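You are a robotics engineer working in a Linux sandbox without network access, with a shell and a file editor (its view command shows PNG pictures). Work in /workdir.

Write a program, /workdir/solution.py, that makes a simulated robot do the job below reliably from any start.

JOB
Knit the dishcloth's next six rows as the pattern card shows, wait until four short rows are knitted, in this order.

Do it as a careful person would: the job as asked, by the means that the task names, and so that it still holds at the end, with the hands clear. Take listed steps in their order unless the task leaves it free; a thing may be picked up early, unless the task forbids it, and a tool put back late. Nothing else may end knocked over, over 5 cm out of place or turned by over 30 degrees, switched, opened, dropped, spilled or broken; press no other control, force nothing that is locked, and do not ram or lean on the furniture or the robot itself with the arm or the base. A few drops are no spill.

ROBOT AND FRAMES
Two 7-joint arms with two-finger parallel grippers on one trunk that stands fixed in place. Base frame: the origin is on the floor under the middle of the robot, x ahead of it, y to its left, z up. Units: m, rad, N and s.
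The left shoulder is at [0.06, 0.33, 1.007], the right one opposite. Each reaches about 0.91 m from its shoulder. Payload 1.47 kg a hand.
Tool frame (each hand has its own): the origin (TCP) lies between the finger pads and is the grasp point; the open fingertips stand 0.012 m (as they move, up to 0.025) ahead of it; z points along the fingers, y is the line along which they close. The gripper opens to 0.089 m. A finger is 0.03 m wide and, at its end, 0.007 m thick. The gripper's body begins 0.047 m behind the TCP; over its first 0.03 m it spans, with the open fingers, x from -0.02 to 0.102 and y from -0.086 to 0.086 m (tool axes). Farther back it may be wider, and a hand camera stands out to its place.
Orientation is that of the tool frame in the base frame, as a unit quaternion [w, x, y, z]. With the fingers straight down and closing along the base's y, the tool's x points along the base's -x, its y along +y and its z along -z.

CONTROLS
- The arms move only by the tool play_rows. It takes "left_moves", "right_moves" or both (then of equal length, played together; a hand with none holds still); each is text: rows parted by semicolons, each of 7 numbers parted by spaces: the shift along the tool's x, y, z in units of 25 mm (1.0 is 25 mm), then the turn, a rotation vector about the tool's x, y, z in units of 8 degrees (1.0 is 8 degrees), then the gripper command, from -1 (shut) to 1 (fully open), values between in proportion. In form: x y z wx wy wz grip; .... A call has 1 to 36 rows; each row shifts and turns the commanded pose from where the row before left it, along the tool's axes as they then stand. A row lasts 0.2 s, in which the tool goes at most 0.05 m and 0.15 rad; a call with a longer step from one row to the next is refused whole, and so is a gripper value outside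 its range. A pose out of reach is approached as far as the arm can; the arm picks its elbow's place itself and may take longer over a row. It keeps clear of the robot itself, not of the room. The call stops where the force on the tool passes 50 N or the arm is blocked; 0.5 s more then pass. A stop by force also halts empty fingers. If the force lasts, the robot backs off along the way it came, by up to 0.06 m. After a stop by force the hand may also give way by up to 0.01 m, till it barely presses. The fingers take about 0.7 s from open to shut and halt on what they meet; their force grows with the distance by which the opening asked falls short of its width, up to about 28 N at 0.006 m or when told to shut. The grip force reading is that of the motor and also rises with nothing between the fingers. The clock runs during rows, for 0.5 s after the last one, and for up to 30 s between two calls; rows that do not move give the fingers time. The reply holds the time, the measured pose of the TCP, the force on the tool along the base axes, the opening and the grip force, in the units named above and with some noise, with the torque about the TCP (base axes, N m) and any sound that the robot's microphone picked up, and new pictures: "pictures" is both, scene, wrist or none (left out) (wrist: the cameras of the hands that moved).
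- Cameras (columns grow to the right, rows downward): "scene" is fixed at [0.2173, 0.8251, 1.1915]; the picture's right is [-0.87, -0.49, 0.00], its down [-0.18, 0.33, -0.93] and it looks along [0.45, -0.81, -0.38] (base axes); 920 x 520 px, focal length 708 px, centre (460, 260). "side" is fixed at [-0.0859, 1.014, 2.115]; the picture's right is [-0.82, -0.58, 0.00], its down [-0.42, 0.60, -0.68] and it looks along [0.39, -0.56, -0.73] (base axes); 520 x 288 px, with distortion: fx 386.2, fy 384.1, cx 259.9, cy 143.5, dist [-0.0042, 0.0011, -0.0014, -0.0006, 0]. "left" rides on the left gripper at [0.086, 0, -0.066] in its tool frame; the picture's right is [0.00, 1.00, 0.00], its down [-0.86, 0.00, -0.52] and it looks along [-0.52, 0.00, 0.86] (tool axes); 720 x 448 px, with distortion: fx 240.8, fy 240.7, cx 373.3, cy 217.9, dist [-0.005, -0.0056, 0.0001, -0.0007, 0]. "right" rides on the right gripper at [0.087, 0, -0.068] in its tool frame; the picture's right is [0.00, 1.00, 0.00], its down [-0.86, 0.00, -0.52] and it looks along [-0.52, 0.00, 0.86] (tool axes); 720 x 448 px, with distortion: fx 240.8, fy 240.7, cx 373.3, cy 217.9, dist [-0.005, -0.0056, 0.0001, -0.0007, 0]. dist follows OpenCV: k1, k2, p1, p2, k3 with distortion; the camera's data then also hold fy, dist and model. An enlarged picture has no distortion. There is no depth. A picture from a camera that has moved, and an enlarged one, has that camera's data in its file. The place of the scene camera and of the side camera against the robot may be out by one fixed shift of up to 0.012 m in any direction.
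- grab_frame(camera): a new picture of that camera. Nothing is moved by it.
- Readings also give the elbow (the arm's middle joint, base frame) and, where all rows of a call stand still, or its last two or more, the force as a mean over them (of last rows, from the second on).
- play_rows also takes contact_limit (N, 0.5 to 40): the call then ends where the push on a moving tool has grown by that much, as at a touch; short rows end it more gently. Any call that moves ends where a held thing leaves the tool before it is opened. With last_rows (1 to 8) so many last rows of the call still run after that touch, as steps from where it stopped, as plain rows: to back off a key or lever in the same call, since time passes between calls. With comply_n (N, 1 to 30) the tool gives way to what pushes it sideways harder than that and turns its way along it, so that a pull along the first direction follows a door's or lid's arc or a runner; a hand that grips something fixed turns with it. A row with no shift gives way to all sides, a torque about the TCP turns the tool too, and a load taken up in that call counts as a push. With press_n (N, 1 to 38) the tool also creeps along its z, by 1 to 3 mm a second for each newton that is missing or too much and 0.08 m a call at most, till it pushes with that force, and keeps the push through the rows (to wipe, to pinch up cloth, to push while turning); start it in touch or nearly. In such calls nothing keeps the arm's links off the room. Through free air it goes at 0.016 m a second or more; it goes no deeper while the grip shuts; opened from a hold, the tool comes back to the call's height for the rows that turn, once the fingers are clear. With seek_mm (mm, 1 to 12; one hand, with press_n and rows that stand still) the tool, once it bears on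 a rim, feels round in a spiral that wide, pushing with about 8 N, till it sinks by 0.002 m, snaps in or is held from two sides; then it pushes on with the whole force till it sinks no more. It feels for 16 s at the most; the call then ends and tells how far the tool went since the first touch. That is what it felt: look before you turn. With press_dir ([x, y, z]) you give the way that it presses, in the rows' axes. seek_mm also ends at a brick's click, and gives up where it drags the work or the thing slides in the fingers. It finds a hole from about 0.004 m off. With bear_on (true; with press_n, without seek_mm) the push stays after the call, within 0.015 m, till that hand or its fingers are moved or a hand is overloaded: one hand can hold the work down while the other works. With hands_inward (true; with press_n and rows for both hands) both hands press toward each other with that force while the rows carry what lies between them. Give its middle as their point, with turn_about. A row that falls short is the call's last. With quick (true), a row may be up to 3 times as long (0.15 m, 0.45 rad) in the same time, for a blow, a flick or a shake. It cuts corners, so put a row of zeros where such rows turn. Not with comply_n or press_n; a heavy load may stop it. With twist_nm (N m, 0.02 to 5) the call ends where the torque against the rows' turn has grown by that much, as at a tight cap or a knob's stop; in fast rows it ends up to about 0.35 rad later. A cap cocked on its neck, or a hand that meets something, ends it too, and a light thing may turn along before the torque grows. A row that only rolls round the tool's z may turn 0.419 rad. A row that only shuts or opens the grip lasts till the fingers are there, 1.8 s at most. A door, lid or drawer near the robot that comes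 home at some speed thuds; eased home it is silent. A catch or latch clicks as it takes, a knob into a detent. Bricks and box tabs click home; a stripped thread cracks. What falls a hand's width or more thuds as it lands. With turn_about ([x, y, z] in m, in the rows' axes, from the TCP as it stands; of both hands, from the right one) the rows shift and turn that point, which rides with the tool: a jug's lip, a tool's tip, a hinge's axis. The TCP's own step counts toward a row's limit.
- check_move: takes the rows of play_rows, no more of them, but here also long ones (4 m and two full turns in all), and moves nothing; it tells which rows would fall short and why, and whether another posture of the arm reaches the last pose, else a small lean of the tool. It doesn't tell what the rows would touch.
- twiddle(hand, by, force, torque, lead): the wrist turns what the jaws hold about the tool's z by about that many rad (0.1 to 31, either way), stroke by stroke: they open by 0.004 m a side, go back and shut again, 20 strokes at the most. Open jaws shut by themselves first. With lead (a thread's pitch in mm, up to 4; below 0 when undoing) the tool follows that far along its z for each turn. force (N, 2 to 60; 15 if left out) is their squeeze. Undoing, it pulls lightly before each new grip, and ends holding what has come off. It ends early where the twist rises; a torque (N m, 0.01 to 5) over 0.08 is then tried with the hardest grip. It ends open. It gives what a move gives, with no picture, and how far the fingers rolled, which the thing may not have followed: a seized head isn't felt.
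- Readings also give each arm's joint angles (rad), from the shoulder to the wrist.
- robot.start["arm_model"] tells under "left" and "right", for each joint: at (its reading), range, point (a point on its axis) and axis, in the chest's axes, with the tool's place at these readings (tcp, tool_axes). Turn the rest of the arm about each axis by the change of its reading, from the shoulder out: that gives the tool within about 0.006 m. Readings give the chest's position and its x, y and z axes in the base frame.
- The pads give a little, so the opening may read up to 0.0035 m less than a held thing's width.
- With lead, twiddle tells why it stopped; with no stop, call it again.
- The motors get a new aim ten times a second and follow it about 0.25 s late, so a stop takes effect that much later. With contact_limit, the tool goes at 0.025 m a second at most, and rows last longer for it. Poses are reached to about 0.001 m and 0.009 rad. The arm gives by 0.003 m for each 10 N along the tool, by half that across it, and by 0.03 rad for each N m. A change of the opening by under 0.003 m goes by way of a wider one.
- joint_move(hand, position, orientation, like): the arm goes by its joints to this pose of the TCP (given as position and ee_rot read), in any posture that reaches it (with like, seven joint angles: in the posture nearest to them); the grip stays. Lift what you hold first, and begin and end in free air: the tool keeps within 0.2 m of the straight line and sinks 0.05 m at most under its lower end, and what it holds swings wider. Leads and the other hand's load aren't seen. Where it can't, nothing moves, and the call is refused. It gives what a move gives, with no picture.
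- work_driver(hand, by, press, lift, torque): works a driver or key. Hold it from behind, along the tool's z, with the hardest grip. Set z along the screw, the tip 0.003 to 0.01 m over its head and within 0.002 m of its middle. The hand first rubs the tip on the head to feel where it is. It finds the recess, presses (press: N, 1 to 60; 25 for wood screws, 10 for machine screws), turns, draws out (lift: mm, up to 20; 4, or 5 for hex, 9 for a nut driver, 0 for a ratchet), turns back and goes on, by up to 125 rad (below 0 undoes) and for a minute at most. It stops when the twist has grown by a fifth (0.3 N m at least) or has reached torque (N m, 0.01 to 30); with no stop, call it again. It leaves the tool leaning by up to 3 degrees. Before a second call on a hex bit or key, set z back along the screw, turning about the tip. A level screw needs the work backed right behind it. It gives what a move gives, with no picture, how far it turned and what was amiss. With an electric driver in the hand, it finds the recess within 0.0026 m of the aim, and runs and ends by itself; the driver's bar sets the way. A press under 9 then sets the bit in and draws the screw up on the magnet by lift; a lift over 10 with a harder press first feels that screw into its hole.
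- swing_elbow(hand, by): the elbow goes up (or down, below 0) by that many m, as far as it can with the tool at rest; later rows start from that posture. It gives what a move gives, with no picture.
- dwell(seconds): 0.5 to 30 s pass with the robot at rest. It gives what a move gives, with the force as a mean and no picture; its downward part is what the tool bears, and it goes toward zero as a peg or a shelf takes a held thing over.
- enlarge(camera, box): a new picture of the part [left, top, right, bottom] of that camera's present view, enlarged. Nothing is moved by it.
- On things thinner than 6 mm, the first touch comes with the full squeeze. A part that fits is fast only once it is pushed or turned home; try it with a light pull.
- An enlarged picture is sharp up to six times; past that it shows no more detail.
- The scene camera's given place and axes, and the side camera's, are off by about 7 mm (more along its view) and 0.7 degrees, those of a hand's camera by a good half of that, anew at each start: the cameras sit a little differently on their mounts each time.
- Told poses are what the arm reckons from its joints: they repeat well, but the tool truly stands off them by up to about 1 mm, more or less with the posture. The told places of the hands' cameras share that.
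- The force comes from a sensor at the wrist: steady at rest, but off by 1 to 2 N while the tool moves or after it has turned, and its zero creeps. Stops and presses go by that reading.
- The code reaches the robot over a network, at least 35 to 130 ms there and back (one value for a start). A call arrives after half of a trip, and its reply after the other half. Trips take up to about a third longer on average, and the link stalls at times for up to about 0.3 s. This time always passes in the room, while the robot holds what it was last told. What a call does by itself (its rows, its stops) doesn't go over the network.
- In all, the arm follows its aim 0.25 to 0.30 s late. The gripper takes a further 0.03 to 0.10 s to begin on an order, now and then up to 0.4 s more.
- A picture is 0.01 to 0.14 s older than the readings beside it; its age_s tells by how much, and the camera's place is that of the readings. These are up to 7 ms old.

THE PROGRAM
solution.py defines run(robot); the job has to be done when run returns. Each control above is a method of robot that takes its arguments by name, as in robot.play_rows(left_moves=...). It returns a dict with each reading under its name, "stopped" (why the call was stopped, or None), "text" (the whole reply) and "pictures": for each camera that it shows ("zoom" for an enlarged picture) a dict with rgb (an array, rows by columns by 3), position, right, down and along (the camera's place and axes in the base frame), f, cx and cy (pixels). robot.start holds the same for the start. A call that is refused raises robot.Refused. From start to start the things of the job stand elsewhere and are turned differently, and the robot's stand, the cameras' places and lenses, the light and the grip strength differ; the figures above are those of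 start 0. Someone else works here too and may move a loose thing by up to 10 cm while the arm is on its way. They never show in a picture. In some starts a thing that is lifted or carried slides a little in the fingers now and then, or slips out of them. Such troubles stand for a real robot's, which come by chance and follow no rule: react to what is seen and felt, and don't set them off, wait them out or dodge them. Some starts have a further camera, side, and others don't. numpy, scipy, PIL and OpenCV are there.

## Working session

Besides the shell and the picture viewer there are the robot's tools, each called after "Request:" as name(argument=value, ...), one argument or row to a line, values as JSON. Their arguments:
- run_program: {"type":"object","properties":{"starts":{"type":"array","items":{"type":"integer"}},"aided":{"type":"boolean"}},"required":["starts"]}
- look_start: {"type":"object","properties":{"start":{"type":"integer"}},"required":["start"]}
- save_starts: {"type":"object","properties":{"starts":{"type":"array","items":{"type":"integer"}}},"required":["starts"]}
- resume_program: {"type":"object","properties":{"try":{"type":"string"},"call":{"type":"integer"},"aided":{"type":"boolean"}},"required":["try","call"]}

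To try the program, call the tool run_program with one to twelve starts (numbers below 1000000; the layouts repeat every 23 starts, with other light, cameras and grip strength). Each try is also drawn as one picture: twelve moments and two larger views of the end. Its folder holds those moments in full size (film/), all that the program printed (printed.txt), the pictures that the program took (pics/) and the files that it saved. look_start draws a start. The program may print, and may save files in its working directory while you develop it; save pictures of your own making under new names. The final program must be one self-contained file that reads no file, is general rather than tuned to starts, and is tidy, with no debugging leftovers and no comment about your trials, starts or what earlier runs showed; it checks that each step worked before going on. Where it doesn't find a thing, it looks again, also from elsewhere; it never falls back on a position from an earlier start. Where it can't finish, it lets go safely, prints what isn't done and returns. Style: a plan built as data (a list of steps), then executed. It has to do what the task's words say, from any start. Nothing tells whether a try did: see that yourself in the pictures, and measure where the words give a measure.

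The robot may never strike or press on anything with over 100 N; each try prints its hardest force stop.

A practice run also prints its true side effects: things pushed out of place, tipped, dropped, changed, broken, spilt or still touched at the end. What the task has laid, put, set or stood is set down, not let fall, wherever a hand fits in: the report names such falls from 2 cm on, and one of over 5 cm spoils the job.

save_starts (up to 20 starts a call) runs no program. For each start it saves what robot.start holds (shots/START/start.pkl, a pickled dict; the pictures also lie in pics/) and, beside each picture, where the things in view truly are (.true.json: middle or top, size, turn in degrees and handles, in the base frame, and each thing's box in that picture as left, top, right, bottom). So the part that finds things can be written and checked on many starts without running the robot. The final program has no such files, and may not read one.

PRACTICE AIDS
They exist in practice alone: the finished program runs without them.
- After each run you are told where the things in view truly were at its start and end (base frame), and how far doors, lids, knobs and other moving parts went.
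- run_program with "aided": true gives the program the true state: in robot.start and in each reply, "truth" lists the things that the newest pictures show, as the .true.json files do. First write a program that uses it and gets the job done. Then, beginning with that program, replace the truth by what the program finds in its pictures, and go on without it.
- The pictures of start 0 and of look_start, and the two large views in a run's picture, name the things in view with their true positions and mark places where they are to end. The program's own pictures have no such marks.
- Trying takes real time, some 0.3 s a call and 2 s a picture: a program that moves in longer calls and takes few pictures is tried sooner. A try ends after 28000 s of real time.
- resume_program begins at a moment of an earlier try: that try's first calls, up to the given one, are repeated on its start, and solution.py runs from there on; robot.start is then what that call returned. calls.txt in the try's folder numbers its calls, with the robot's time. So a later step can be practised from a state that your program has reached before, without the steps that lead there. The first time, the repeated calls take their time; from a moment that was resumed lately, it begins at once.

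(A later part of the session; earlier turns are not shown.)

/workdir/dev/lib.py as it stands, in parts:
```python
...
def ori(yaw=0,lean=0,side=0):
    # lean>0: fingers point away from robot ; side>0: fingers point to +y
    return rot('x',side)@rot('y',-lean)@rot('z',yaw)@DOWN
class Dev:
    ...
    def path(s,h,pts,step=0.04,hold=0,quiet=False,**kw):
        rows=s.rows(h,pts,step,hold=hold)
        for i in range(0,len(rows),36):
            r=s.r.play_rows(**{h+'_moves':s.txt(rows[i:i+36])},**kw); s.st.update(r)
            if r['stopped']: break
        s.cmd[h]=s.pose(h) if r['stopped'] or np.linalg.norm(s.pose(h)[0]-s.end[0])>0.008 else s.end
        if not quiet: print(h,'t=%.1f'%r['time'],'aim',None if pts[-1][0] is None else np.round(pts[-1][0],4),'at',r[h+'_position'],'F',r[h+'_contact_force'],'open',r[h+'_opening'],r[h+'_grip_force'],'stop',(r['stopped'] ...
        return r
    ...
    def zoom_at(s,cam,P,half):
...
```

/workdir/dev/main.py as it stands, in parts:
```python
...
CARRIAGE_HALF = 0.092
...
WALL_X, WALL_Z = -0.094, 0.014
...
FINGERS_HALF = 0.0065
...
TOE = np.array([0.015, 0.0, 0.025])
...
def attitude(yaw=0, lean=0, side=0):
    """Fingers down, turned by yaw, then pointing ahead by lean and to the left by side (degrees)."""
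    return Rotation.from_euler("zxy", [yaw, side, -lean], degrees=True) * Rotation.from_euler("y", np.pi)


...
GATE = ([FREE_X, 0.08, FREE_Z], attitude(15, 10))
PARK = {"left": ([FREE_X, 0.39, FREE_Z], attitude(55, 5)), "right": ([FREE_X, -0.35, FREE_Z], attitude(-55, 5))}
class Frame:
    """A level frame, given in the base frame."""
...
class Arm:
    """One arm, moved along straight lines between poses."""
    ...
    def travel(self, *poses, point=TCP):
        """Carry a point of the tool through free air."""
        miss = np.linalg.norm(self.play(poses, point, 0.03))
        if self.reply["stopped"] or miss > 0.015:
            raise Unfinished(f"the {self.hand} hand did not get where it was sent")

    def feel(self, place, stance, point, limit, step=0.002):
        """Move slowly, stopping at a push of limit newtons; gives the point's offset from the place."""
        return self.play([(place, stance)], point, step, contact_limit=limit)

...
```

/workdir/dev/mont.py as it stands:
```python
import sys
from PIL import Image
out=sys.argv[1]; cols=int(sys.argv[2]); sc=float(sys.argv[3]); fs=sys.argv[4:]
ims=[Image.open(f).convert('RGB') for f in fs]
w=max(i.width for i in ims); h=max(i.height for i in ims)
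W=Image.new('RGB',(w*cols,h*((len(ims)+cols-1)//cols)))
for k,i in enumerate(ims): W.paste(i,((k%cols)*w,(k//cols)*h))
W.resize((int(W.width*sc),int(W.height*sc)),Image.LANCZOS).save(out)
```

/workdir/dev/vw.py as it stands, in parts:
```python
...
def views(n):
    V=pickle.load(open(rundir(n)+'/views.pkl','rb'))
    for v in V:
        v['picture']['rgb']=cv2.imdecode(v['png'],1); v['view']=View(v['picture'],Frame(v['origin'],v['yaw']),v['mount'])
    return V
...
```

```bash
cd /workdir; head -60 runs/014_start24/log.txt | cut -c1-220; cat runs/014_start24/printed.txt; head -70 runs/014_start24/calls.txt | cut -c1-200
```

```text
STEP find_machine {}
   l t=1.8 go   [ 380.  180. 1000.] miss [-0.1 -0.4  0.5] F [-0.5  0.4  0.7] q [ 1.1 -0.7 -0.5  2.5 -0.5  1.1 -2.2] ez 1.26  
   r t=4.9 go   [ 380. -180. 1000.] miss [-0.4 -0.4 -1.3] F [0.  0.  0.2] q [ 1.5 -0.9 -0.8  2.5 -0.8  1.3 -2. ] ez 1.22  
knitting_places view -1 [array([517.9,  59.4, 737.5])]
   r t=7.9 go   [-150. -350.  140.] miss [0.9 0.2 1.5] F [0.1 0.1 0.1] q [ 1.2 -0.9 -1.   2.4 -0.8  1.3 -1.6] ez 1.21  
   l t=9.7 go   [-150.   80.  140.] miss [ 0.1  0.3 -0.6] F [-0.2  0.1  0.5] q [ 1.2 -0.2 -0.6  2.3 -0.3  0.9 -2. ] ez 1.30  
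   l t=11.5 go   [-120.   50.  180.] miss [-0.7 -0.1  0. ] F [-0.4  0.2  0.3] q [ 1.2 -0.2 -0.5  2.3 -0.6  0.8 -2.1] ez 1.30  
match_caps view 0 (array([  3.4,  -2.5, -14. ]), np.float64(-0.14), 22)
   l t=13.8 go   [ 0. 50. 70.] miss [-0.5  0.2 -0.9] F [0.1 0.3 0.2] q [ 1.2  0.5 -0.5  1.8 -0.5  0.8 -2. ] ez 1.24  
match_caps view 1 (array([1. , 3.1, 0. ]), np.float64(0.17), 20)
   l t=16.7 go   [20. 60. 90.] miss [0.4 0.4 0.8] F [-0.7 -0.1  0.4] q [ 1.   0.3 -0.5  2.1 -0.1  0.3 -1.6] ez 1.27  
match_caps view 2 (array([0.9, 0.2, 0. ]), np.float64(-0.37), 20)
   l t=19.5 go   [-60.  50. 140.] miss [-0.6  0.1 -0.9] F [-0.1  0.3  0.7] q [ 1.   0.  -0.4  2.2 -0.4  0.6 -2.2] ez 1.30  
match_caps view 3 (array([ 0.2, -2.5, -1. ]), np.float64(0.05), 20)
adjust view 3 (array([572. ,  -0. , 803.9]), np.float64(-0.25), array([-0.5,  0.3, -4.3, -1.7,  9.1,  0.4]), np.float64(0.21))
read_needles view 4 eeeeeeooooooooooooooweeeee
read_carriage view 5 276.8
   real 40 s
STEP needles_out {'count': 1}
   l t=21.8 go   [30.  94.2 30. ] miss [ 0.2  0.  -0.1] F [-0.1  0.5  0.5] q [ 0.9  0.4 -0.4  2.1 -0.2  0.3 -2.5] ez 1.26  
   l t=24.6 feel [55.3 94.2  8. ] miss [-0.4 -0.3  0.3] F [-0.7  0.1  0.1] q [ 0.8  0.5 -0.4  2.  -0.2  0.2 -2.5] ez 1.25  
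   l t=27.0 feel [55.3 94.2 -5.5] miss [ 0.3  0.1 -0.3] F [0.2 0.  0.4] q [ 0.8  0.5 -0.4  2.  -0.2  0.2 -2.5] ez 1.24  
   l t=33.4 feel [ 2.5 94.2 -5.5] miss [ 2.2 -0.5  0.8] F [ 2.7 -0.1  0.8] q [ 0.9  0.4 -0.5  2.2 -0.3  0.1 -2.4] ez 1.26  
   l t=35.2 go   [ 0.  94.2 50. ] miss [-0.9 -0.4 -0.6] F [ 0.1  0.3 -0.4] q [ 1.   0.2 -0.6  2.2 -0.3  0.3 -2.4] ez 1.28  
   l t=37.0 go   [-60.  50. 140.] miss [-0.1  0.2  0.3] F [-0.1  0.1 -0.1] q [ 1.1  0.  -0.5  2.2 -0.4  0.6 -2.2] ez 1.30  
read_needles view 6 eeeeeeoooooooooooooooeeeee
   real 47 s
STEP set_lever {'mark': 'II'}
   l t=41.0 go   [  1.  154.8  40. ] miss [ 0.4 -0.3 -0.6] F [ 1.  -0.4  0.8] q [ 1.1  0.5 -0.7  1.8 -0.2  1.  -0.9] ez 1.24  
   l t=43.0 feel [  1.  169.8  32. ] miss [0.4 0.  0. ] F [ 0.  -0.3  0.1] q [ 1.1  0.5 -0.7  1.9 -0.2  0.9 -0.9] ez 1.24  
   l t=45.8 feel [  1.  179.8  17. ] miss [ 0.  -0.2 -0. ] F [ 0.2 -0.1 -0.6] q [ 1.1  0.5 -0.7  1.9 -0.2  0.9 -0.9] ez 1.24  
   l t=51.4 feel [-21.6 179.8  17. ] miss [2.8 0.5 1.2] F [7.1 0.2 0.3] q [ 1.1  0.5 -0.7  2.  -0.2  0.8 -0.9] ez 1.25  ['heard: click']
   l t=53.2 feel [-12.  180.3  18.2] miss [-4.2  0.4 -1.9] F [-0.2 -0.1  0. ] q [ 1.1  0.5 -0.7  2.  -0.2  0.9 -0.9] ez 1.25  
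   l t=54.6 go   [-12.  154.8  45. ] miss [ 0.9 -0.6 -0.1] F [-0.1  0.   0. ] q [ 1.1  0.5 -0.7  1.9 -0.2  1.  -0.9] ez 1.25  
   l t=56.4 go   [-40.  50.  70.] miss [-0.2  0.1  0.7] F [-0.6 -0.3 -0.3] q [ 1.2  0.3 -0.6  2.  -0.2  0.8 -1.1] ez 1.27  
   l t=59.6 go   [-60.  50. 140.] miss [-0.3  0.1 -0.4] F [-0.9  0.3 -0.5] q [ 1.1  0.  -0.5  2.2 -0.4  0.6 -2.2] ez 1.30  
read_carriage view 7 276.5
   real 32 s
STEP knit {'way': 'across', 'row': 30}
   l t=63.7 go   [-150.  390.  140.] miss [1.  0.3 0.4] F [-0.5 -0.2 -0.5] q [ 0.7 -0.5 -0.8  2.5 -0.5  1.  -2. ] ez 1.28  
   l t=65.3 go   [-94.  388.5 120. ] miss [0.9 0.7 0.6] F [-1.1 -0.2 -0.6] q [ 0.9 -0.6 -1.1  2.4 -0.2  0.8 -2.1] ez 1.27  
   unwind left [   8.1  461.9 1267.9] [  35.  359. 1302.] tool moved [ 0.4  0.5 -0.2] [ 0.2 -0.3 -0.5  2.4  0.3  0.8 -2.5] 66.8
   l t=68.4 go   [-94.  388.5  50. ] miss [-0.6 -0.4  0.1] F [-0.9 -0.3 -0.4] q [ 0.2 -0.1 -0.5  2.5  0.5  0.6 -2.7] ez 1.30  
   l t=71.0 feel [-94.  388.5  14. ] miss [-0.1  0.1  0.6] F [-0.2  0.1 -0.2] q [ 0.3 -0.  -0.5  2.5  0.6  0.5 -2.9] ez 1.30  
   l t=93.1 feel [ -94. -138.   14.] miss [-1.5  1.   0.6] F [1.6 3.3 1.2] q [ 1.   0.4 -0.2  2.   0.1  0.3 -1.3] ez 1.25  ['heard: thud']
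   l t=94.7 go   [ -94. -122.   60.] miss [-0.7 -1.6 -0.4] F [0.4 0.  0.3] q [ 1.   0.3 -0.2  2.   0.1  0.4 -1.3] ez 1.27  
   l t=97.3 go   [-150.   80.  140.] miss [-0.1  0.4 -0.3] F [0.3 0.7 0. ] q [ 0.8 -0.2 -0.2  2.3 -0.2  0.8 -2.1] ez 1.30  
   l t=99.1 go   [-60.  50. 140.] miss [ 0.1  0.2 -0.9] F [ 0.1  0.8 -0.1] q [ 0.8  0.  -0.2  2.2 -0.4  0.6 -2.2] ez 1.30  
read_carriage view 8 -228.2
read_needles view 9 eeeeeewwwwwwwwwwwwwwweeeee
read_counter view 10 30
   real 95 s
STEP knit {'way': 'back', 'row': 31}
   l t=103.3 go   [-150.  390.  140.] miss [-1.2 -0.6  1.2] F [0.8 0.2 0. ] q [ 0.5 -0.5 -0.6  2.5 -0.3  1.  -2.1] ez 1.29  
   r t=104.9 go   [ -94.  -340.2  120. ] miss [ 0.  -0.6 -0.2] F [-0.1  0.1  0.2] q [ 1.2 -1.  -1.2  2.4 -0.9  1.  -1.6] ez 1.17  
   unwind right [  16.  -573.9 1171.9] [  19.1 -361.9 1300.1] tool moved [-0.3  0.2 -0.5] [ 0.2 -0.3 -0.4  2.5  0.2  0.7 -2.4] 107.0
   r t=108.6 go   [ -94.  -340.2   50. ] miss [0.8 0.2 0.3] F [-0.3 -0.1 -0.1] q [ 0.3 -0.2 -0.5  2.6  0.4  0.5 -2.6] ez 1.30  
   r t=111.1 feel [ -94.  -340.2   14. ] miss [-0.6 -0.1 -0.1] F [ 0.  -0.1  0. ] q [ 0.4 -0.1 -0.5  2.6  0.6  0.5 -2.7] ez 1.30  
   r t=133.3 feel [-94. 186.  14.] miss [ 1.7 -1.8 -0.9] F [-1.3 -2.7  1. ] q [ 1.1  0.5 -0.2  1.8  0.2  0.4 -1.3] ez 1.23  
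   r t=134.8 go   [-94.  169.2  60. ] miss [ 0.6  1.4 -0.4] F [0. 0. 0.] q [ 1.1  0.4 -0.2  1.9  0.1  0.5 -1.2] ez 1.25  
Rows 30 to 35 are knitted.
1 1.8 s play_rows
2 4.9 s play_rows
3 4.9 s grab_frame
4 5.0 s grab_frame
5 5.0 s grab_frame
6 7.9 s play_rows
7 9.7 s play_rows
8 11.5 s play_rows
9 11.5 s enlarge
10 13.8 s play_rows
11 13.8 s enlarge
12 16.7 s play_rows
13 16.8 s enlarge
14 19.5 s play_rows
15 19.5 s enlarge
16 19.7 s enlarge
17 19.8 s enlarge
18 21.8 s play_rows
19 24.6 s play_rows
20 27.0 s play_rows
21 33.4 s play_rows
22 35.2 s play_rows
23 37.0 s play_rows
24 37.0 s enlarge
25 41.0 s play_rows
26 43.0 s play_rows
27 45.8 s play_rows
28 51.4 s play_rows
29 53.2 s play_rows
30 54.6 s play_rows
31 56.4 s play_rows
32 59.6 s play_rows
33 59.6 s enlarge
34 63.7 s play_rows
35 65.3 s play_rows
36 66.8 s joint_move
37 68.4 s play_rows
38 71.0 s play_rows
39 93.1 s play_rows
40 94.7 s play_rows
41 97.3 s play_rows
42 99.1 s play_rows
43 99.1 s enlarge
44 99.2 s enlarge
45 99.3 s enlarge
46 103.3 s play_rows
47 104.9 s play_rows
48 107.0 s joint_move
49 108.6 s play_rows
50 111.1 s play_rows
51 133.3 s play_rows
52 134.8 s play_rows
53 139.6 s play_rows
54 142.8 s play_rows
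55 144.6 s play_rows
56 144.7 s enlarge
57 144.8 s enlarge
58 144.9 s enlarge
59 149.1 s play_rows
60 151.0 s play_rows
61 154.0 s play_rows
62 159.8 s play_rows
63 161.6 s play_rows
64 163.0 s play_rows
65 164.8 s play_rows
66 167.9 s play_rows
67 168.0 s enlarge
68 170.0 s play_rows
69 172.8 s play_rows
70 175.2 s play_rows
```

View /workdir/runs/014_start24/film.png

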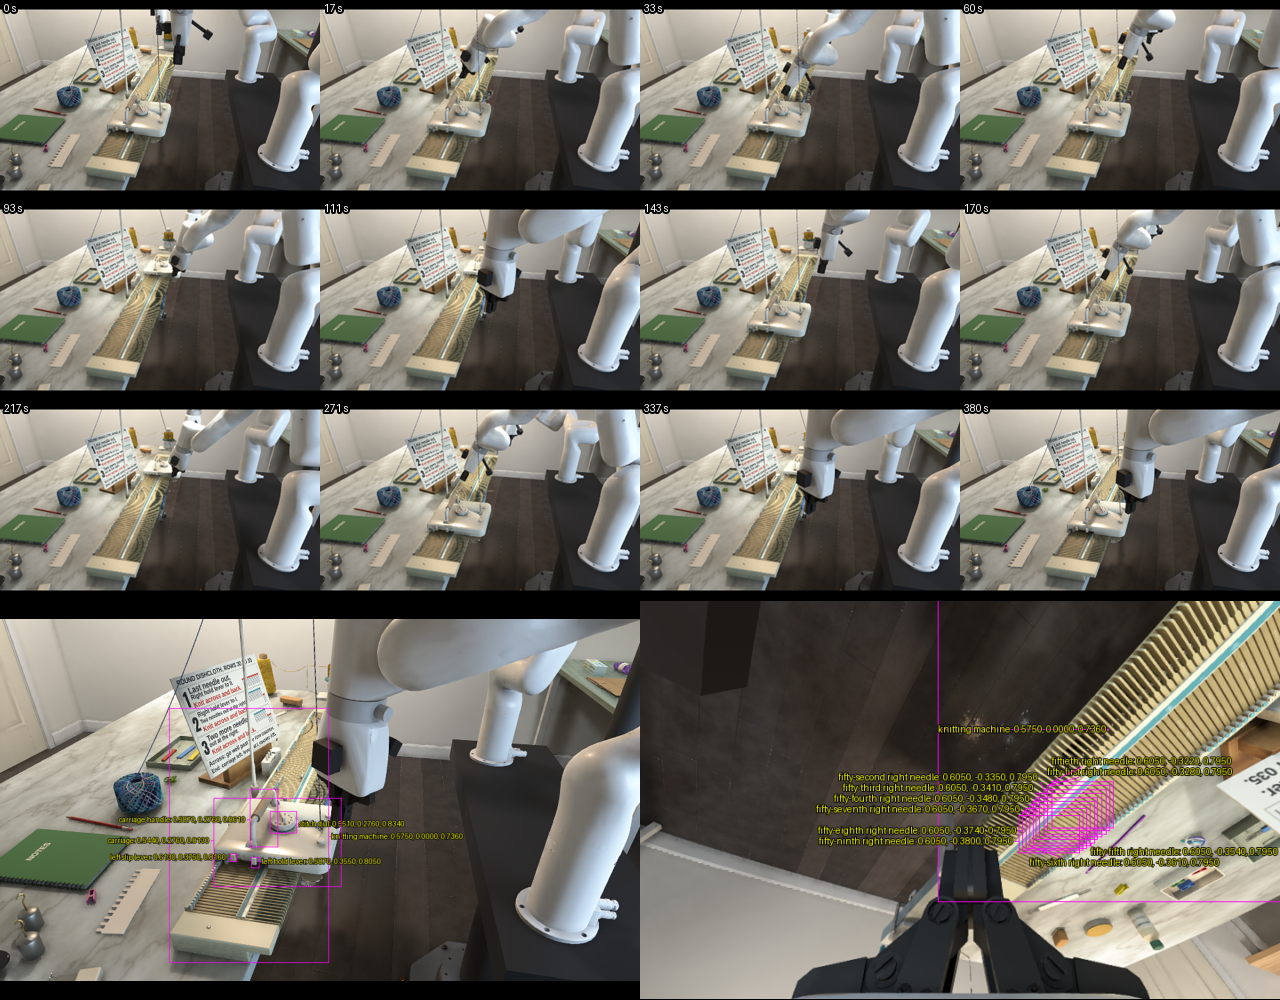

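```bash
cd /workdir; cat dev/vw.py; python - <<'E'
import sys; sys.path.insert(0,'dev')
from vw import *
V=views('/workdir/runs/014_start24')
print(len(V)); 
for i,v in enumerate(V): print(i,v['step'],v['hw'],end=' | ')
E
python dev/vw.py /workdir/runs/014_start24 2 1 0 4 6 9 12 -1
```

```text
import sys,pickle,glob; sys.path.insert(0,'/workdir/dev')
from main import *
MS=[(.675,-.05),(.575,0),(.625,.1),(.625,-.05),(.575,-.1),(.575,.05),(.625,-.05),(.625,.05),(.675,-.05),(.625,-.05),(.675,.05),(.625,-.05)]
def rundir(n): return n if '/' in str(n) else glob.glob('/workdir/runs/%03d_*'%int(n))[0]
def views(n):
    V=pickle.load(open(rundir(n)+'/views.pkl','rb'))
    for v in V:
        v['picture']['rgb']=cv2.imdecode(v['png'],1); v['view']=View(v['picture'],Frame(v['origin'],v['yaw']),v['mount'])
    return V
def sheet(ims,cols,out,sc=1):
    ims=list(ims); ims+=[np.zeros_like(ims[0])]*(-len(ims)%cols)
    W=np.vstack([np.hstack(ims[i:i+cols]) for i in range(0,len(ims),cols)])
    cv2.imwrite(out,cv2.resize(W[:,:,::-1],None,fx=sc,fy=sc,interpolation=cv2.INTER_AREA))
if __name__=='__main__':
    V=views(sys.argv[1]); sheet([V[int(i)]['picture']['rgb'] for i in sys.argv[4:]],int(sys.argv[2]),'/workdir/pics/a.png',float(sys.argv[3]))
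30
0 1 0.16 | 1 1 0.125 | 2 1 0.125 | 3 1 0.125 | 4 1 0.12 | 5 1 0.08 | 6 2 0.12 | 7 3 0.08 | 8 4 0.08 | 9 4 0.12 | 10 4 0.04 | 11 5 0.08 | 12 5 0.12 | 13 5 0.04 | 14 6 0.08 | 15 7 0.12 | 16 8 0.08 | 17 8 0.12 | 18 8 0.04 | 19 9 0.08 | 20 9 0.12 | 21 9 0.04 | 22 10 0.12 | 23 11 0.08 | 24 11 0.12 | 25 11 0.04 | 26 12 0.08 | 27 12 0.12 | 28 12 0.04 | 29 12 0.075 | 
```

View /workdir/pics/a.png

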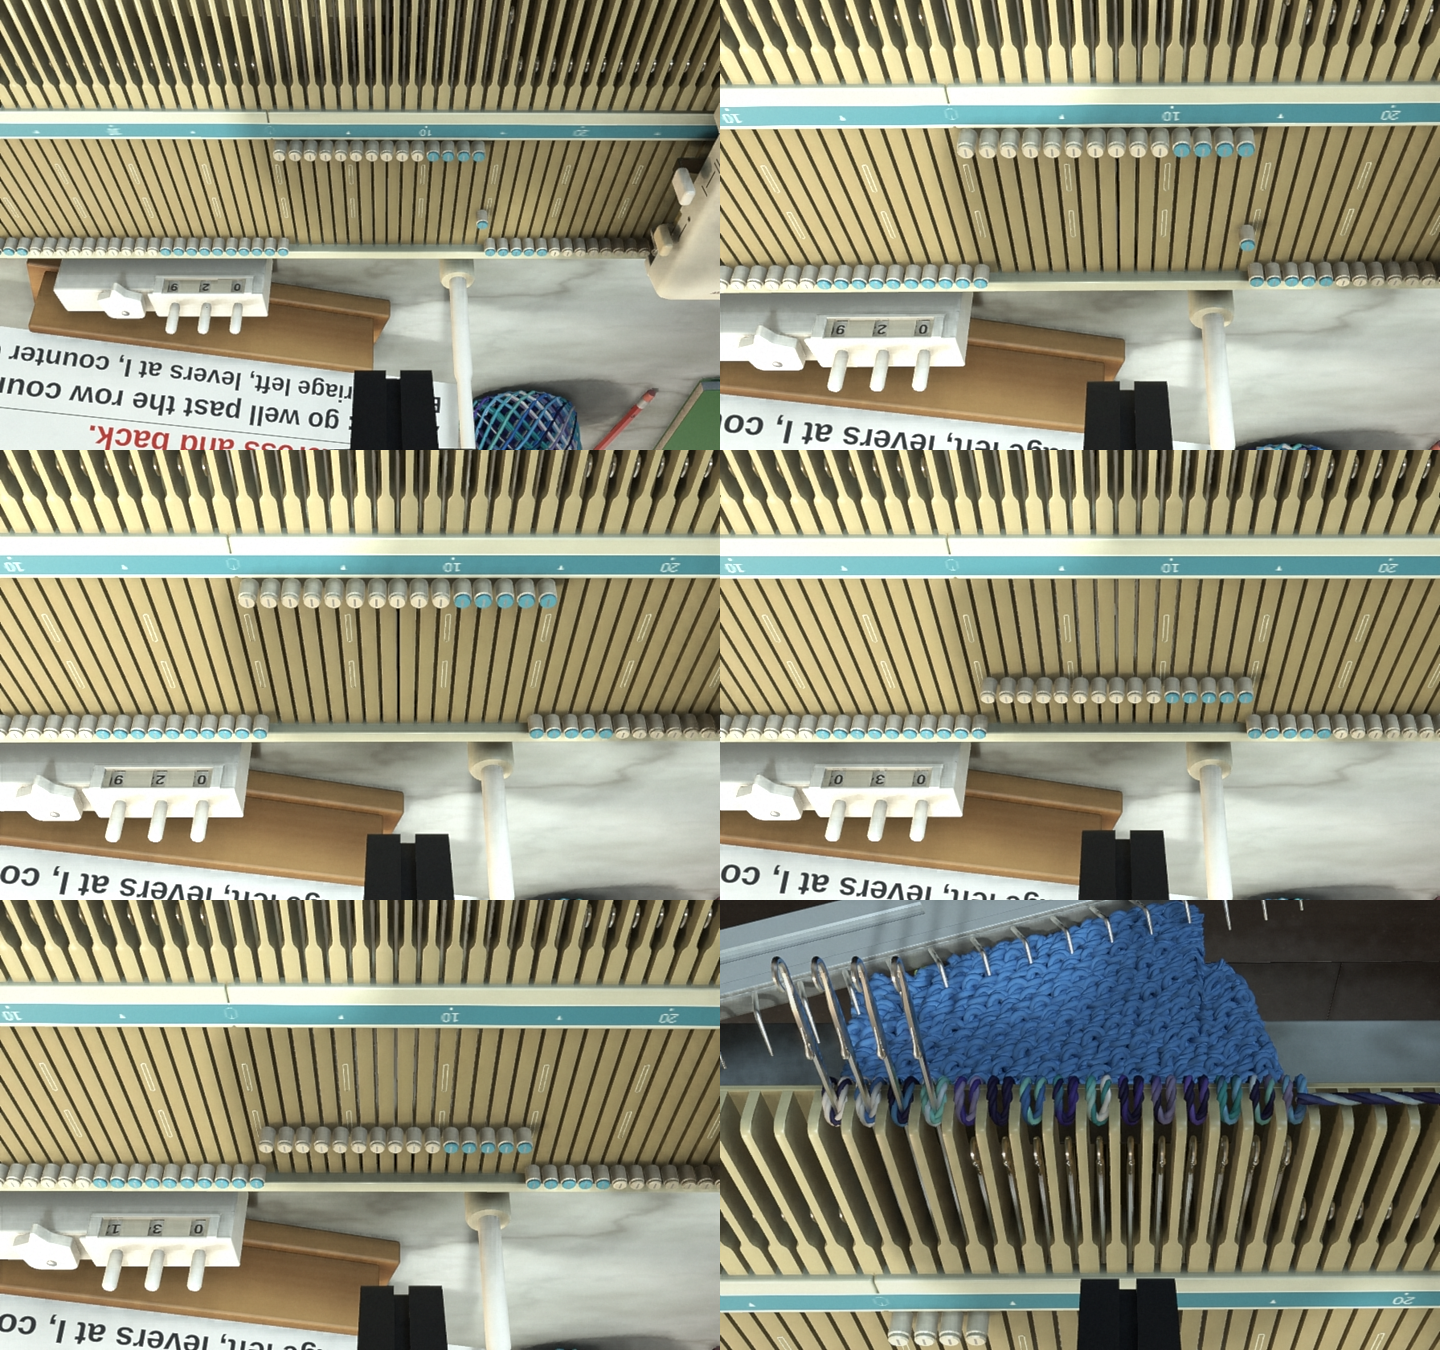

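```bash
cd /workdir; ls runs/014_start24/film runs/014_start24/pics | head -80; ls runs/005_start3/pics | head -50; cat dev/lib.py
```

```text
runs/014_start24/film:
00_0s.png
01_17s.png
02_33s.png
03_60s.png
04_93s.png
05_111s.png
06_143s.png
07_170s.png
08_217s.png
09_271s.png
10_337s.png
11_380s.png

runs/014_start24/pics:
000_left.json
000_left.png
000_right.json
000_right.png
000_scene.json
000_scene.png
000_side.json
000_side.png
003_left.json
003_left.png
004_right.json
004_right.png
005_scene.json
005_scene.png
010_zoom.json
010_zoom.png
012_zoom.json
012_zoom.png
015_zoom.json
015_zoom.png
017_zoom.json
017_zoom.png
018_zoom.json
018_zoom.png
019_zoom.json
019_zoom.png
029_zoom.json
029_zoom.png
041_zoom.json
041_zoom.png
055_zoom.json
055_zoom.png
056_zoom.json
056_zoom.png
057_zoom.json
057_zoom.png
072_zoom.json
072_zoom.png
073_zoom.json
073_zoom.png
074_zoom.json
074_zoom.png
085_zoom.json
085_zoom.png
094_zoom.json
094_zoom.png
106_zoom.json
106_zoom.png
107_zoom.json
107_zoom.png
108_zoom.json
108_zoom.png
120_zoom.json
120_zoom.png
121_zoom.json
121_zoom.png
122_zoom.json
122_zoom.png
131_zoom.json
131_zoom.png
141_zoom.json
141_zoom.png
142_zoom.json
142_zoom.png
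143_zoom.json
000_left.json
000_left.png
000_right.json
000_right.png
000_scene.json
000_scene.png
000_side.json
000_side.png
005_zoom.json
005_zoom.png
008_zoom.json
008_zoom.png
009_zoom.json
009_zoom.png
012_right.json
012_right.png
013_zoom.json
013_zoom.png
014_zoom.json
014_zoom.png
023_right.json
023_right.png
023_scene.json
023_scene.png
024_zoom.json
024_zoom.png
026_zoom.json
026_zoom.png
import numpy as np, json, pickle
from scipy.spatial.transform import Rotation as Rot
def quat2R(q): return Rot.from_quat([q[1],q[2],q[3],q[0]]).as_matrix()
def R2quat(R):
    q=Rot.from_matrix(R).as_quat(); return [q[3],q[0],q[1],q[2]]
DOWN=np.array([[-1.,0,0],[0,1,0],[0,0,-1]])
def rot(ax,deg): return Rot.from_euler(ax,deg,degrees=True).as_matrix()
def ori(yaw=0,lean=0,side=0):
    # lean>0: fingers point away from robot ; side>0: fingers point to +y
    return rot('x',side)@rot('y',-lean)@rot('z',yaw)@DOWN
class Dev:
    def __init__(s,robot):
        s.r=robot; s.st=dict(robot.start)
        s.grip={h:min(1,max(-1,s.st[h+'_opening']/0.0888*2-1)) for h in('left','right')}
    def pose(s,h): return np.array(s.st[h+'_position']),quat2R(s.st[h+'_ee_rot'])
    def rows(s,h,pts,step=0.04,turn=0.13,hold=0):
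        if not hasattr(s,'cmd'): s.cmd={}
        p,R=s.cmd.get(h) or s.pose(h); out=[]
        for (q,Q,g) in pts:
            q=p if q is None else np.array(q,float); Q=R if Q is None else Q
            if g is not None: s.grip[h]=g
            rv=Rot.from_matrix(R.T@Q).as_rotvec()
            n=max(1,int(np.ceil(max(np.linalg.norm(q-p)/step,np.linalg.norm(rv)/turn))))
            d=(q-p)/n; dR=Rot.from_rotvec(rv/n).as_matrix()
            for i in range(n):
                out.append(list(R.T@d/0.025)+list(np.degrees(rv/n)/8)+[s.grip[h]]); R=R@dR
            p=q
        s.end=(p,R)
        out+=[[0]*6+[s.grip[h]]]*hold
        return out
    def txt(s,rows): return '; '.join(' '.join('%.5f'%v for v in r) for r in rows)
    def go(s,h,p=None,R=None,g=None,step=0.04,hold=0,quiet=False,**kw):
        return s.path(h,[(p,R,g)],step,hold,quiet,**kw)
    def path(s,h,pts,step=0.04,hold=0,quiet=False,**kw):
        rows=s.rows(h,pts,step,hold=hold)
        for i in range(0,len(rows),36):
            r=s.r.play_rows(**{h+'_moves':s.txt(rows[i:i+36])},**kw); s.st.update(r)
            if r['stopped']: break
        s.cmd[h]=s.pose(h) if r['stopped'] or np.linalg.norm(s.pose(h)[0]-s.end[0])>0.008 else s.end
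        if not quiet: print(h,'t=%.1f'%r['time'],'aim',None if pts[-1][0] is None else np.round(pts[-1][0],4),'at',r[h+'_position'],'F',r[h+'_contact_force'],'open',r[h+'_opening'],r[h+'_grip_force'],'stop',(r['stopped'] or '')[:70],[l for l in r['text'].split('\n') if 'sound' in l or 'heard' in l])
        return r
    def check(s,h,pts):
        g=dict(s.grip); rows=s.rows(h,pts,step=0.1,turn=0.4); s.grip=g
        return s.r.check_move(**{h+'_moves':s.txt(rows)})['text']
    def zoom_at(s,cam,P,half):
        if cam in('left','right'):
            p,R=s.pose(cam); c0=s.cam0(cam); pos=p+R@c0[0]; A=R@c0[1]; c=c0[2]
        else:
            c=s.fixed(cam); pos=c['position']; A=np.array([c['right'],c['down'],c['along']]).T
        v=A.T@(np.array(P)-pos); u=c['cx']+c['f']*v[0]/v[2]; w=c['cy']+c['f']*v[1]/v[2]
        H,W=c['rgb'].shape[:2]
        hw=min(W/2,max(W/12,c['f']*half/v[2])); hh=hw*H/W
        u=np.clip(u,hw,W-hw); w=np.clip(w,hh,H-hh)
        return s.r.enlarge(camera=cam,box=[int(u-hw),int(w-hh),int(u+hw),int(w+hh)])
    def fixed(s,cam):
        if not hasattr(s,'_f'): s._f={}
        if cam not in s._f:
            s._f[cam]=s.r.start['pictures'][cam] if cam in s.r.start.get('pictures',{}) else s.r.grab_frame(camera=cam)['pictures'][cam]
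        return s._f[cam]
    def cam0(s,cam):
        if not hasattr(s,'_c'): s._c={}
        if cam not in s._c:
            if cam in s.r.start.get('pictures',{}):
                c=s.r.start['pictures'][cam]; p=np.array(s.r.start[cam+'_position']); R=quat2R(s.r.start[cam+'_ee_rot'])
            else:
                c=s.r.grab_frame(camera=cam)['pictures'][cam]; p,R=s.pose(cam)
            s._c[cam]=(R.T@(c['position']-p),R.T@np.array([c['right'],c['down'],c['along']]).T,c)
        return s._c[cam]
def show_truth(r):
    T=r.get('truth') or []
    print('  truth:',[(t['name'].replace(' needle',''),t.get('now')) for t in T if 'now' in t and not('needle' in t['name'] and t['now']==0)])
```

```bash
cd /workdir; cat > dev/x1.py <<'E'

def run(robot):
    d=Dev(robot); M=np.array([0.575,0.0,0.0])
    C=M+[-0.069,0.03,0.70]
    d.zoom_at('scene',C,0.16)
    d.path('right',[([0.36,-0.2,0.92],ori(0,30),-1),([0.38,-0.08,0.78],ori(20,52),-1)],hold=2)
    d.zoom_at('right',C,0.2)
    d.zoom_at('right',C,0.11)
    r=robot.dwell(seconds=2)
    d.zoom_at('right',C,0.11)
    print([t for t in robot.grab_frame(camera='right')['truth'] if 'needle' not in t['name']])
E
cat dev/lib.py dev/x1.py > solution.py
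```

```text
(no output)
```

Request:
resume_program(
  try="014_start24",
  call=38,
  aided=true,
)

```text
start 24: the program ran to its end; ended at 78 s after 9 calls; force stops 0; side effects: none; picture: runs/015_start24/film.png
truly, at the start (base frame, m): knitting machine middle [0.575, 0.0, 0.736], turned -90.0 degrees; forty-fifth right needle middle [0.605, -0.289, 0.795], slid to 0.0 (shut 0.0, open 0.07); forty-fourth right needle middle [0.606, -0.283, 0.795], slid to 0.0 (shut 0.0, open 0.07); forty-sixth right needle middle [0.605, -0.296, 0.795], slid to 0.0 (shut 0.0, open 0.07); forty-third right needle middle [0.606, -0.276, 0.795], slid to 0.0 (shut 0.0, open 0.07); forty-seventh right needle middle [0.605, -0.302, 0.795], slid to 0.0 (shut 0.0, open 0.07); forty-second right needle middle [0.606, -0.27, 0.795], slid to 0.0 (shut 0.0, open 0.07); forty-eighth right needle middle [0.605, -0.309, 0.795], slid to 0.0 (shut 0.0, open 0.07); forty-first right needle middle [0.606, -0.263, 0.795], slid to 0.0 (shut 0.0, open 0.07); forty-ninth right needle middle [0.605, -0.315, 0.795], slid to 0.0 (shut 0.0, open 0.07); fortieth right needle middle [0.606, -0.257, 0.795], slid to 0.0 (shut 0.0, open 0.07); fiftieth right needle middle [0.605, -0.322, 0.795], slid to 0.0 (shut 0.0, open 0.07); thirty-ninth right needle middle [0.606, -0.25, 0.795], slid to 0.0 (shut 0.0, open 0.07); fifty-first right needle middle [0.605, -0.328, 0.795], slid to 0.0 (shut 0.0, open 0.07); thirty-eighth right needle middle [0.606, -0.244, 0.795], slid to 0.0 (shut 0.0, open 0.07); fifty-second right needle middle [0.605, -0.335, 0.795], slid to 0.0 (shut 0.0, open 0.07)
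truly, at the end (base frame, m): knitting machine middle [0.575, 0.0, 0.736], turned -90.0 degrees; left hold lever middle [0.587, 0.354, 0.805], slid to 0.0 (shut 0.0, open 0.013); sixty-ninth left needle middle [0.606, 0.445, 0.795], slid to 0.0 (shut 0.0, open 0.07); seventieth left needle middle [0.606, 0.452, 0.795], slid to 0.0 (shut 0.0, open 0.07); left slip lever middle [0.613, 0.374, 0.816], slid to 0.0 (shut 0.0, open 0.013); seventy-first left needle middle [0.606, 0.458, 0.795], slid to 0.0 (shut 0.0, open 0.07); seventy-second left needle middle [0.606, 0.465, 0.795], slid to 0.0 (shut 0.0, open 0.07); seventy-third left needle middle [0.606, 0.471, 0.795], slid to 0.0 (shut 0.0, open 0.07); seventy-fourth left needle middle [0.606, 0.478, 0.795], slid to 0.0 (shut 0.0, open 0.07); carriage middle [0.544, 0.276, 0.813], slid to -0.276 (shut -0.44, open 0.44); stitch dial middle [0.551, 0.276, 0.834], turned to 120.0 degrees (shut 0.0, open 240.0); seventy-fifth left needle middle [0.606, 0.484, 0.795], slid to 0.0 (shut 0.0, open 0.07); cast-on comb middle [0.506, 0.02, 0.72], turned -90.0 degrees; yarn clip middle [0.509, 0.003, 0.696], turned -176.0 degrees; carriage handle middle [0.587, 0.276, 0.861], turned to 0.0 degrees (shut 0.0, open 80.0); first left needle middle [0.536, 0.003, 0.795], slid to 0.0695 (shut 0.0, open 0.07)
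truly, parts that move: forty-fifth right needle slides from 0 (shut) to 70 (open) mm: 0 at the start, 0 to 0 on the way, 0 at the end; forty-fourth right needle slides from 0 (shut) to 70 (open) mm: 0 at the start, 0 to 0 on the way, 0 at the end; forty-sixth right needle slides from 0 (shut) to 70 (open) mm: 0 at the start, 0 to 0 on the way, 0 at the end; forty-third right needle slides from 0 (shut) to 70 (open) mm: 0 at the start, 0 to 0 on the way, 0 at the end; forty-seventh right needle slides from 0 (shut) to 70 (open) mm: 0 at the start, 0 to 0 on the way, 0 at the end; forty-second right needle slides from 0 (shut) to 70 (open) mm: 0 at the start, 0 to 0 on the way, 0 at the end; forty-eighth right needle slides from 0 (shut) to 70 (open) mm: 0 at the start, 0 to 0 on the way, 0 at the end; forty-first right needle slides from 0 (shut) to 70 (open) mm: 0 at the start, 0 to 0 on the way, 0 at the end
right t=74.9 aim [ 0.38 -0.08  0.78] at [0.3802, -0.0804, 0.7794] F [-0.3, 0.1, 0.0] open 0.0 22.5 stop  []
[{'name': 'knitting machine', 'centre': [0.575, 0.0, 0.736], 'size': [1.075, 0.153, 0.129], 'yaw': -90.0, 'tilt': 0, 'foot_top_z': [0.671, 0.8]}, {'name': 'left hold lever', 'centre': [0.587, 0.354, 0.805], 'handles': [[0.574, 0.38, 0.82]], 'moves': 'slides', 'axis': [-1.0, 0.0, 0.0], 'now': 0.0, 'shut_open': [0.0, 0.013]}, {'name': 'left slip lever', 'centre': [0.613, 0.374, 0.816], 'handles': [[0.613, 0.376, 0.819]], 'moves': 'slides', 'axis': [-1.0, 0.0, 0.0], 'now': 0.0, 'shut_open': [0.0, 0.013]}, {'name': 'carriage', 'centre': [0.544, 0.276, 0.813], 'handles': [[0.448, 0.276, 0.817]], 'moves': 'slides', 'axis': [0.0, -1.0, 0.0], 'now': -0.276, 'shut_open': [-0.44, 0.44]}, {'name': 'stitch dial', 'centre': [0.551, 0.276, 0.834], 'handles': [[0.551, 0.276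, 0.845]], 'moves': 'turns', 'axis': [0.0, 0.0, 1.0], 'pivot': [0.551, 0.276, 0.83], 'now': 120.0, 'shut_open': [0.0, 240.0]}, {'name': 'cast-on comb', 'centre': [0.506, 0.02, 0.72], 'size': [0.168, 0.009, 0.056], 'yaw': -90.0, 'tilt': 22, 'foot_top_z': [0.662, 0.778]}, {'name': 'yarn clip', 'centre': [0.509, 0.003, 0.696], 'size': [0.028, 0.009, 0.01], 'yaw': -176.0, 'tilt': 89, 'foot_top_z': [0.681, 0.71]}, {'name': 'carriage handle', 'centre': [0.587, 0.276, 0.861], 'handles': [[0.587, 0.276, 0.867]], 'moves': 'turns', 'axis': [0.0, 1.0, 0.0], 'pivot': [0.587, 0.276, 0.831], 'now': 0.0, 'shut_open': [0.0, 80.0]}]
```

```bash
cd /workdir; ls runs/015_start24/pics; python dev/mont.py pics/a.png 2 1 $(ls runs/015_start24/pics/*zoom.png)
```

```text
051_scene.json
051_scene.png
052_zoom.json
052_zoom.png
054_right.json
054_right.png
055_zoom.json
055_zoom.png
056_zoom.json
056_zoom.png
059_zoom.json
059_zoom.png
060_right.json
060_right.png
```

View /workdir/pics/a.png

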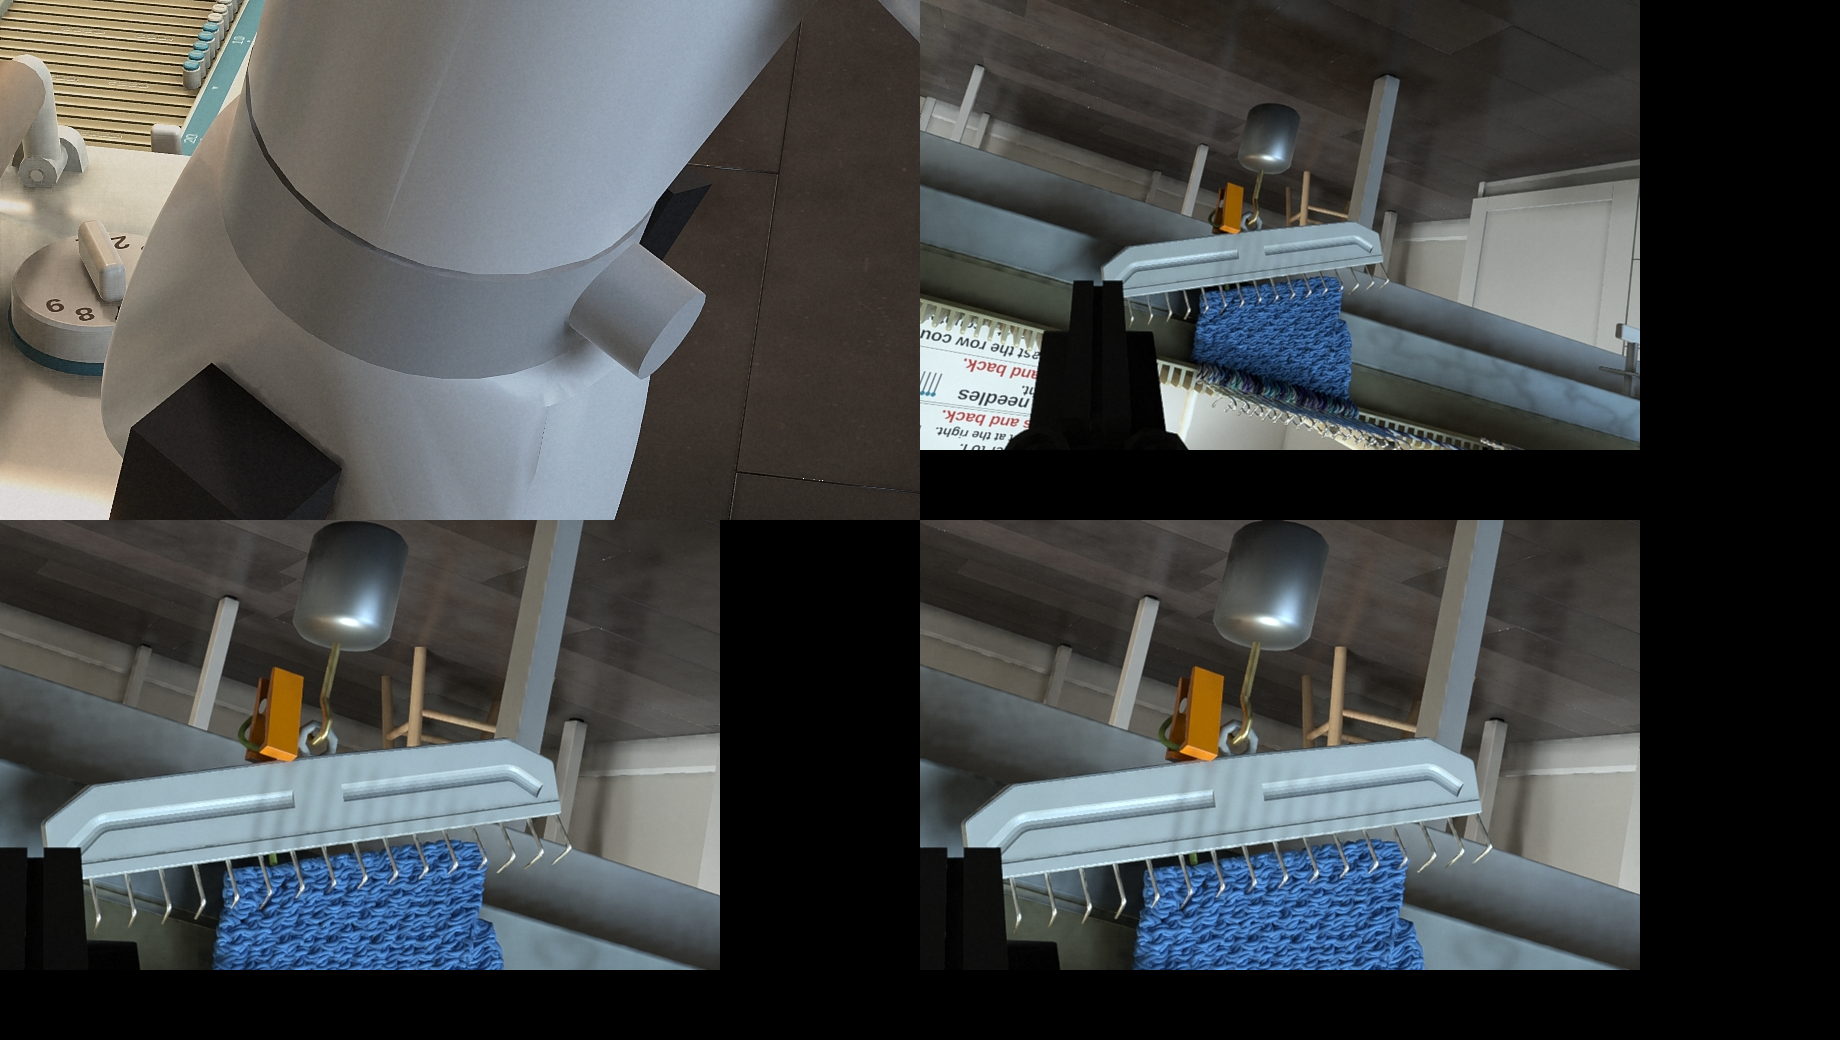

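```bash
cd /workdir; cat > dev/x2.py <<'E'

def run(robot):
    robot.start['pictures']=dict(left=robot.grab_frame(camera='left')['pictures']['left'])
    arm=Arm(robot,'left'); arm.frame=Frame([0.572,0.0,0.8039],np.radians(-0.25))
    stance=attitude(65,15,-15); corner=TOE-[0,FINGERS_HALF,0]
    print(arm.feel([WALL_X,-0.23+CARRIAGE_HALF,WALL_Z],stance,corner,30,step=0.016))
    print(arm.reply['text'])
    d=Dev(robot); M=np.array([0.575,0.0,0.0])
    C=M+[-0.069,0.03,0.70]
    arm.travel(([WALL_X,-0.12,WALL_Z+0.005],stance),([WALL_X,-0.12,0.06],stance),point=corner); arm.travel(GATE,PARK['left'])
    d.path('right',[([0.36,-0.2,0.92],ori(0,30),-1),([0.38,-0.04,0.78],ori(10,52),-1)],hold=2)
    d.zoom_at('right',C,0.14)
    print([t for t in robot.grab_frame(camera='right')['truth'] if 'comb' in t['name'] or 'clip' in t['name']])
E
cat dev/main.py dev/lib.py dev/x2.py > solution.py
```

```text
(no output)
```

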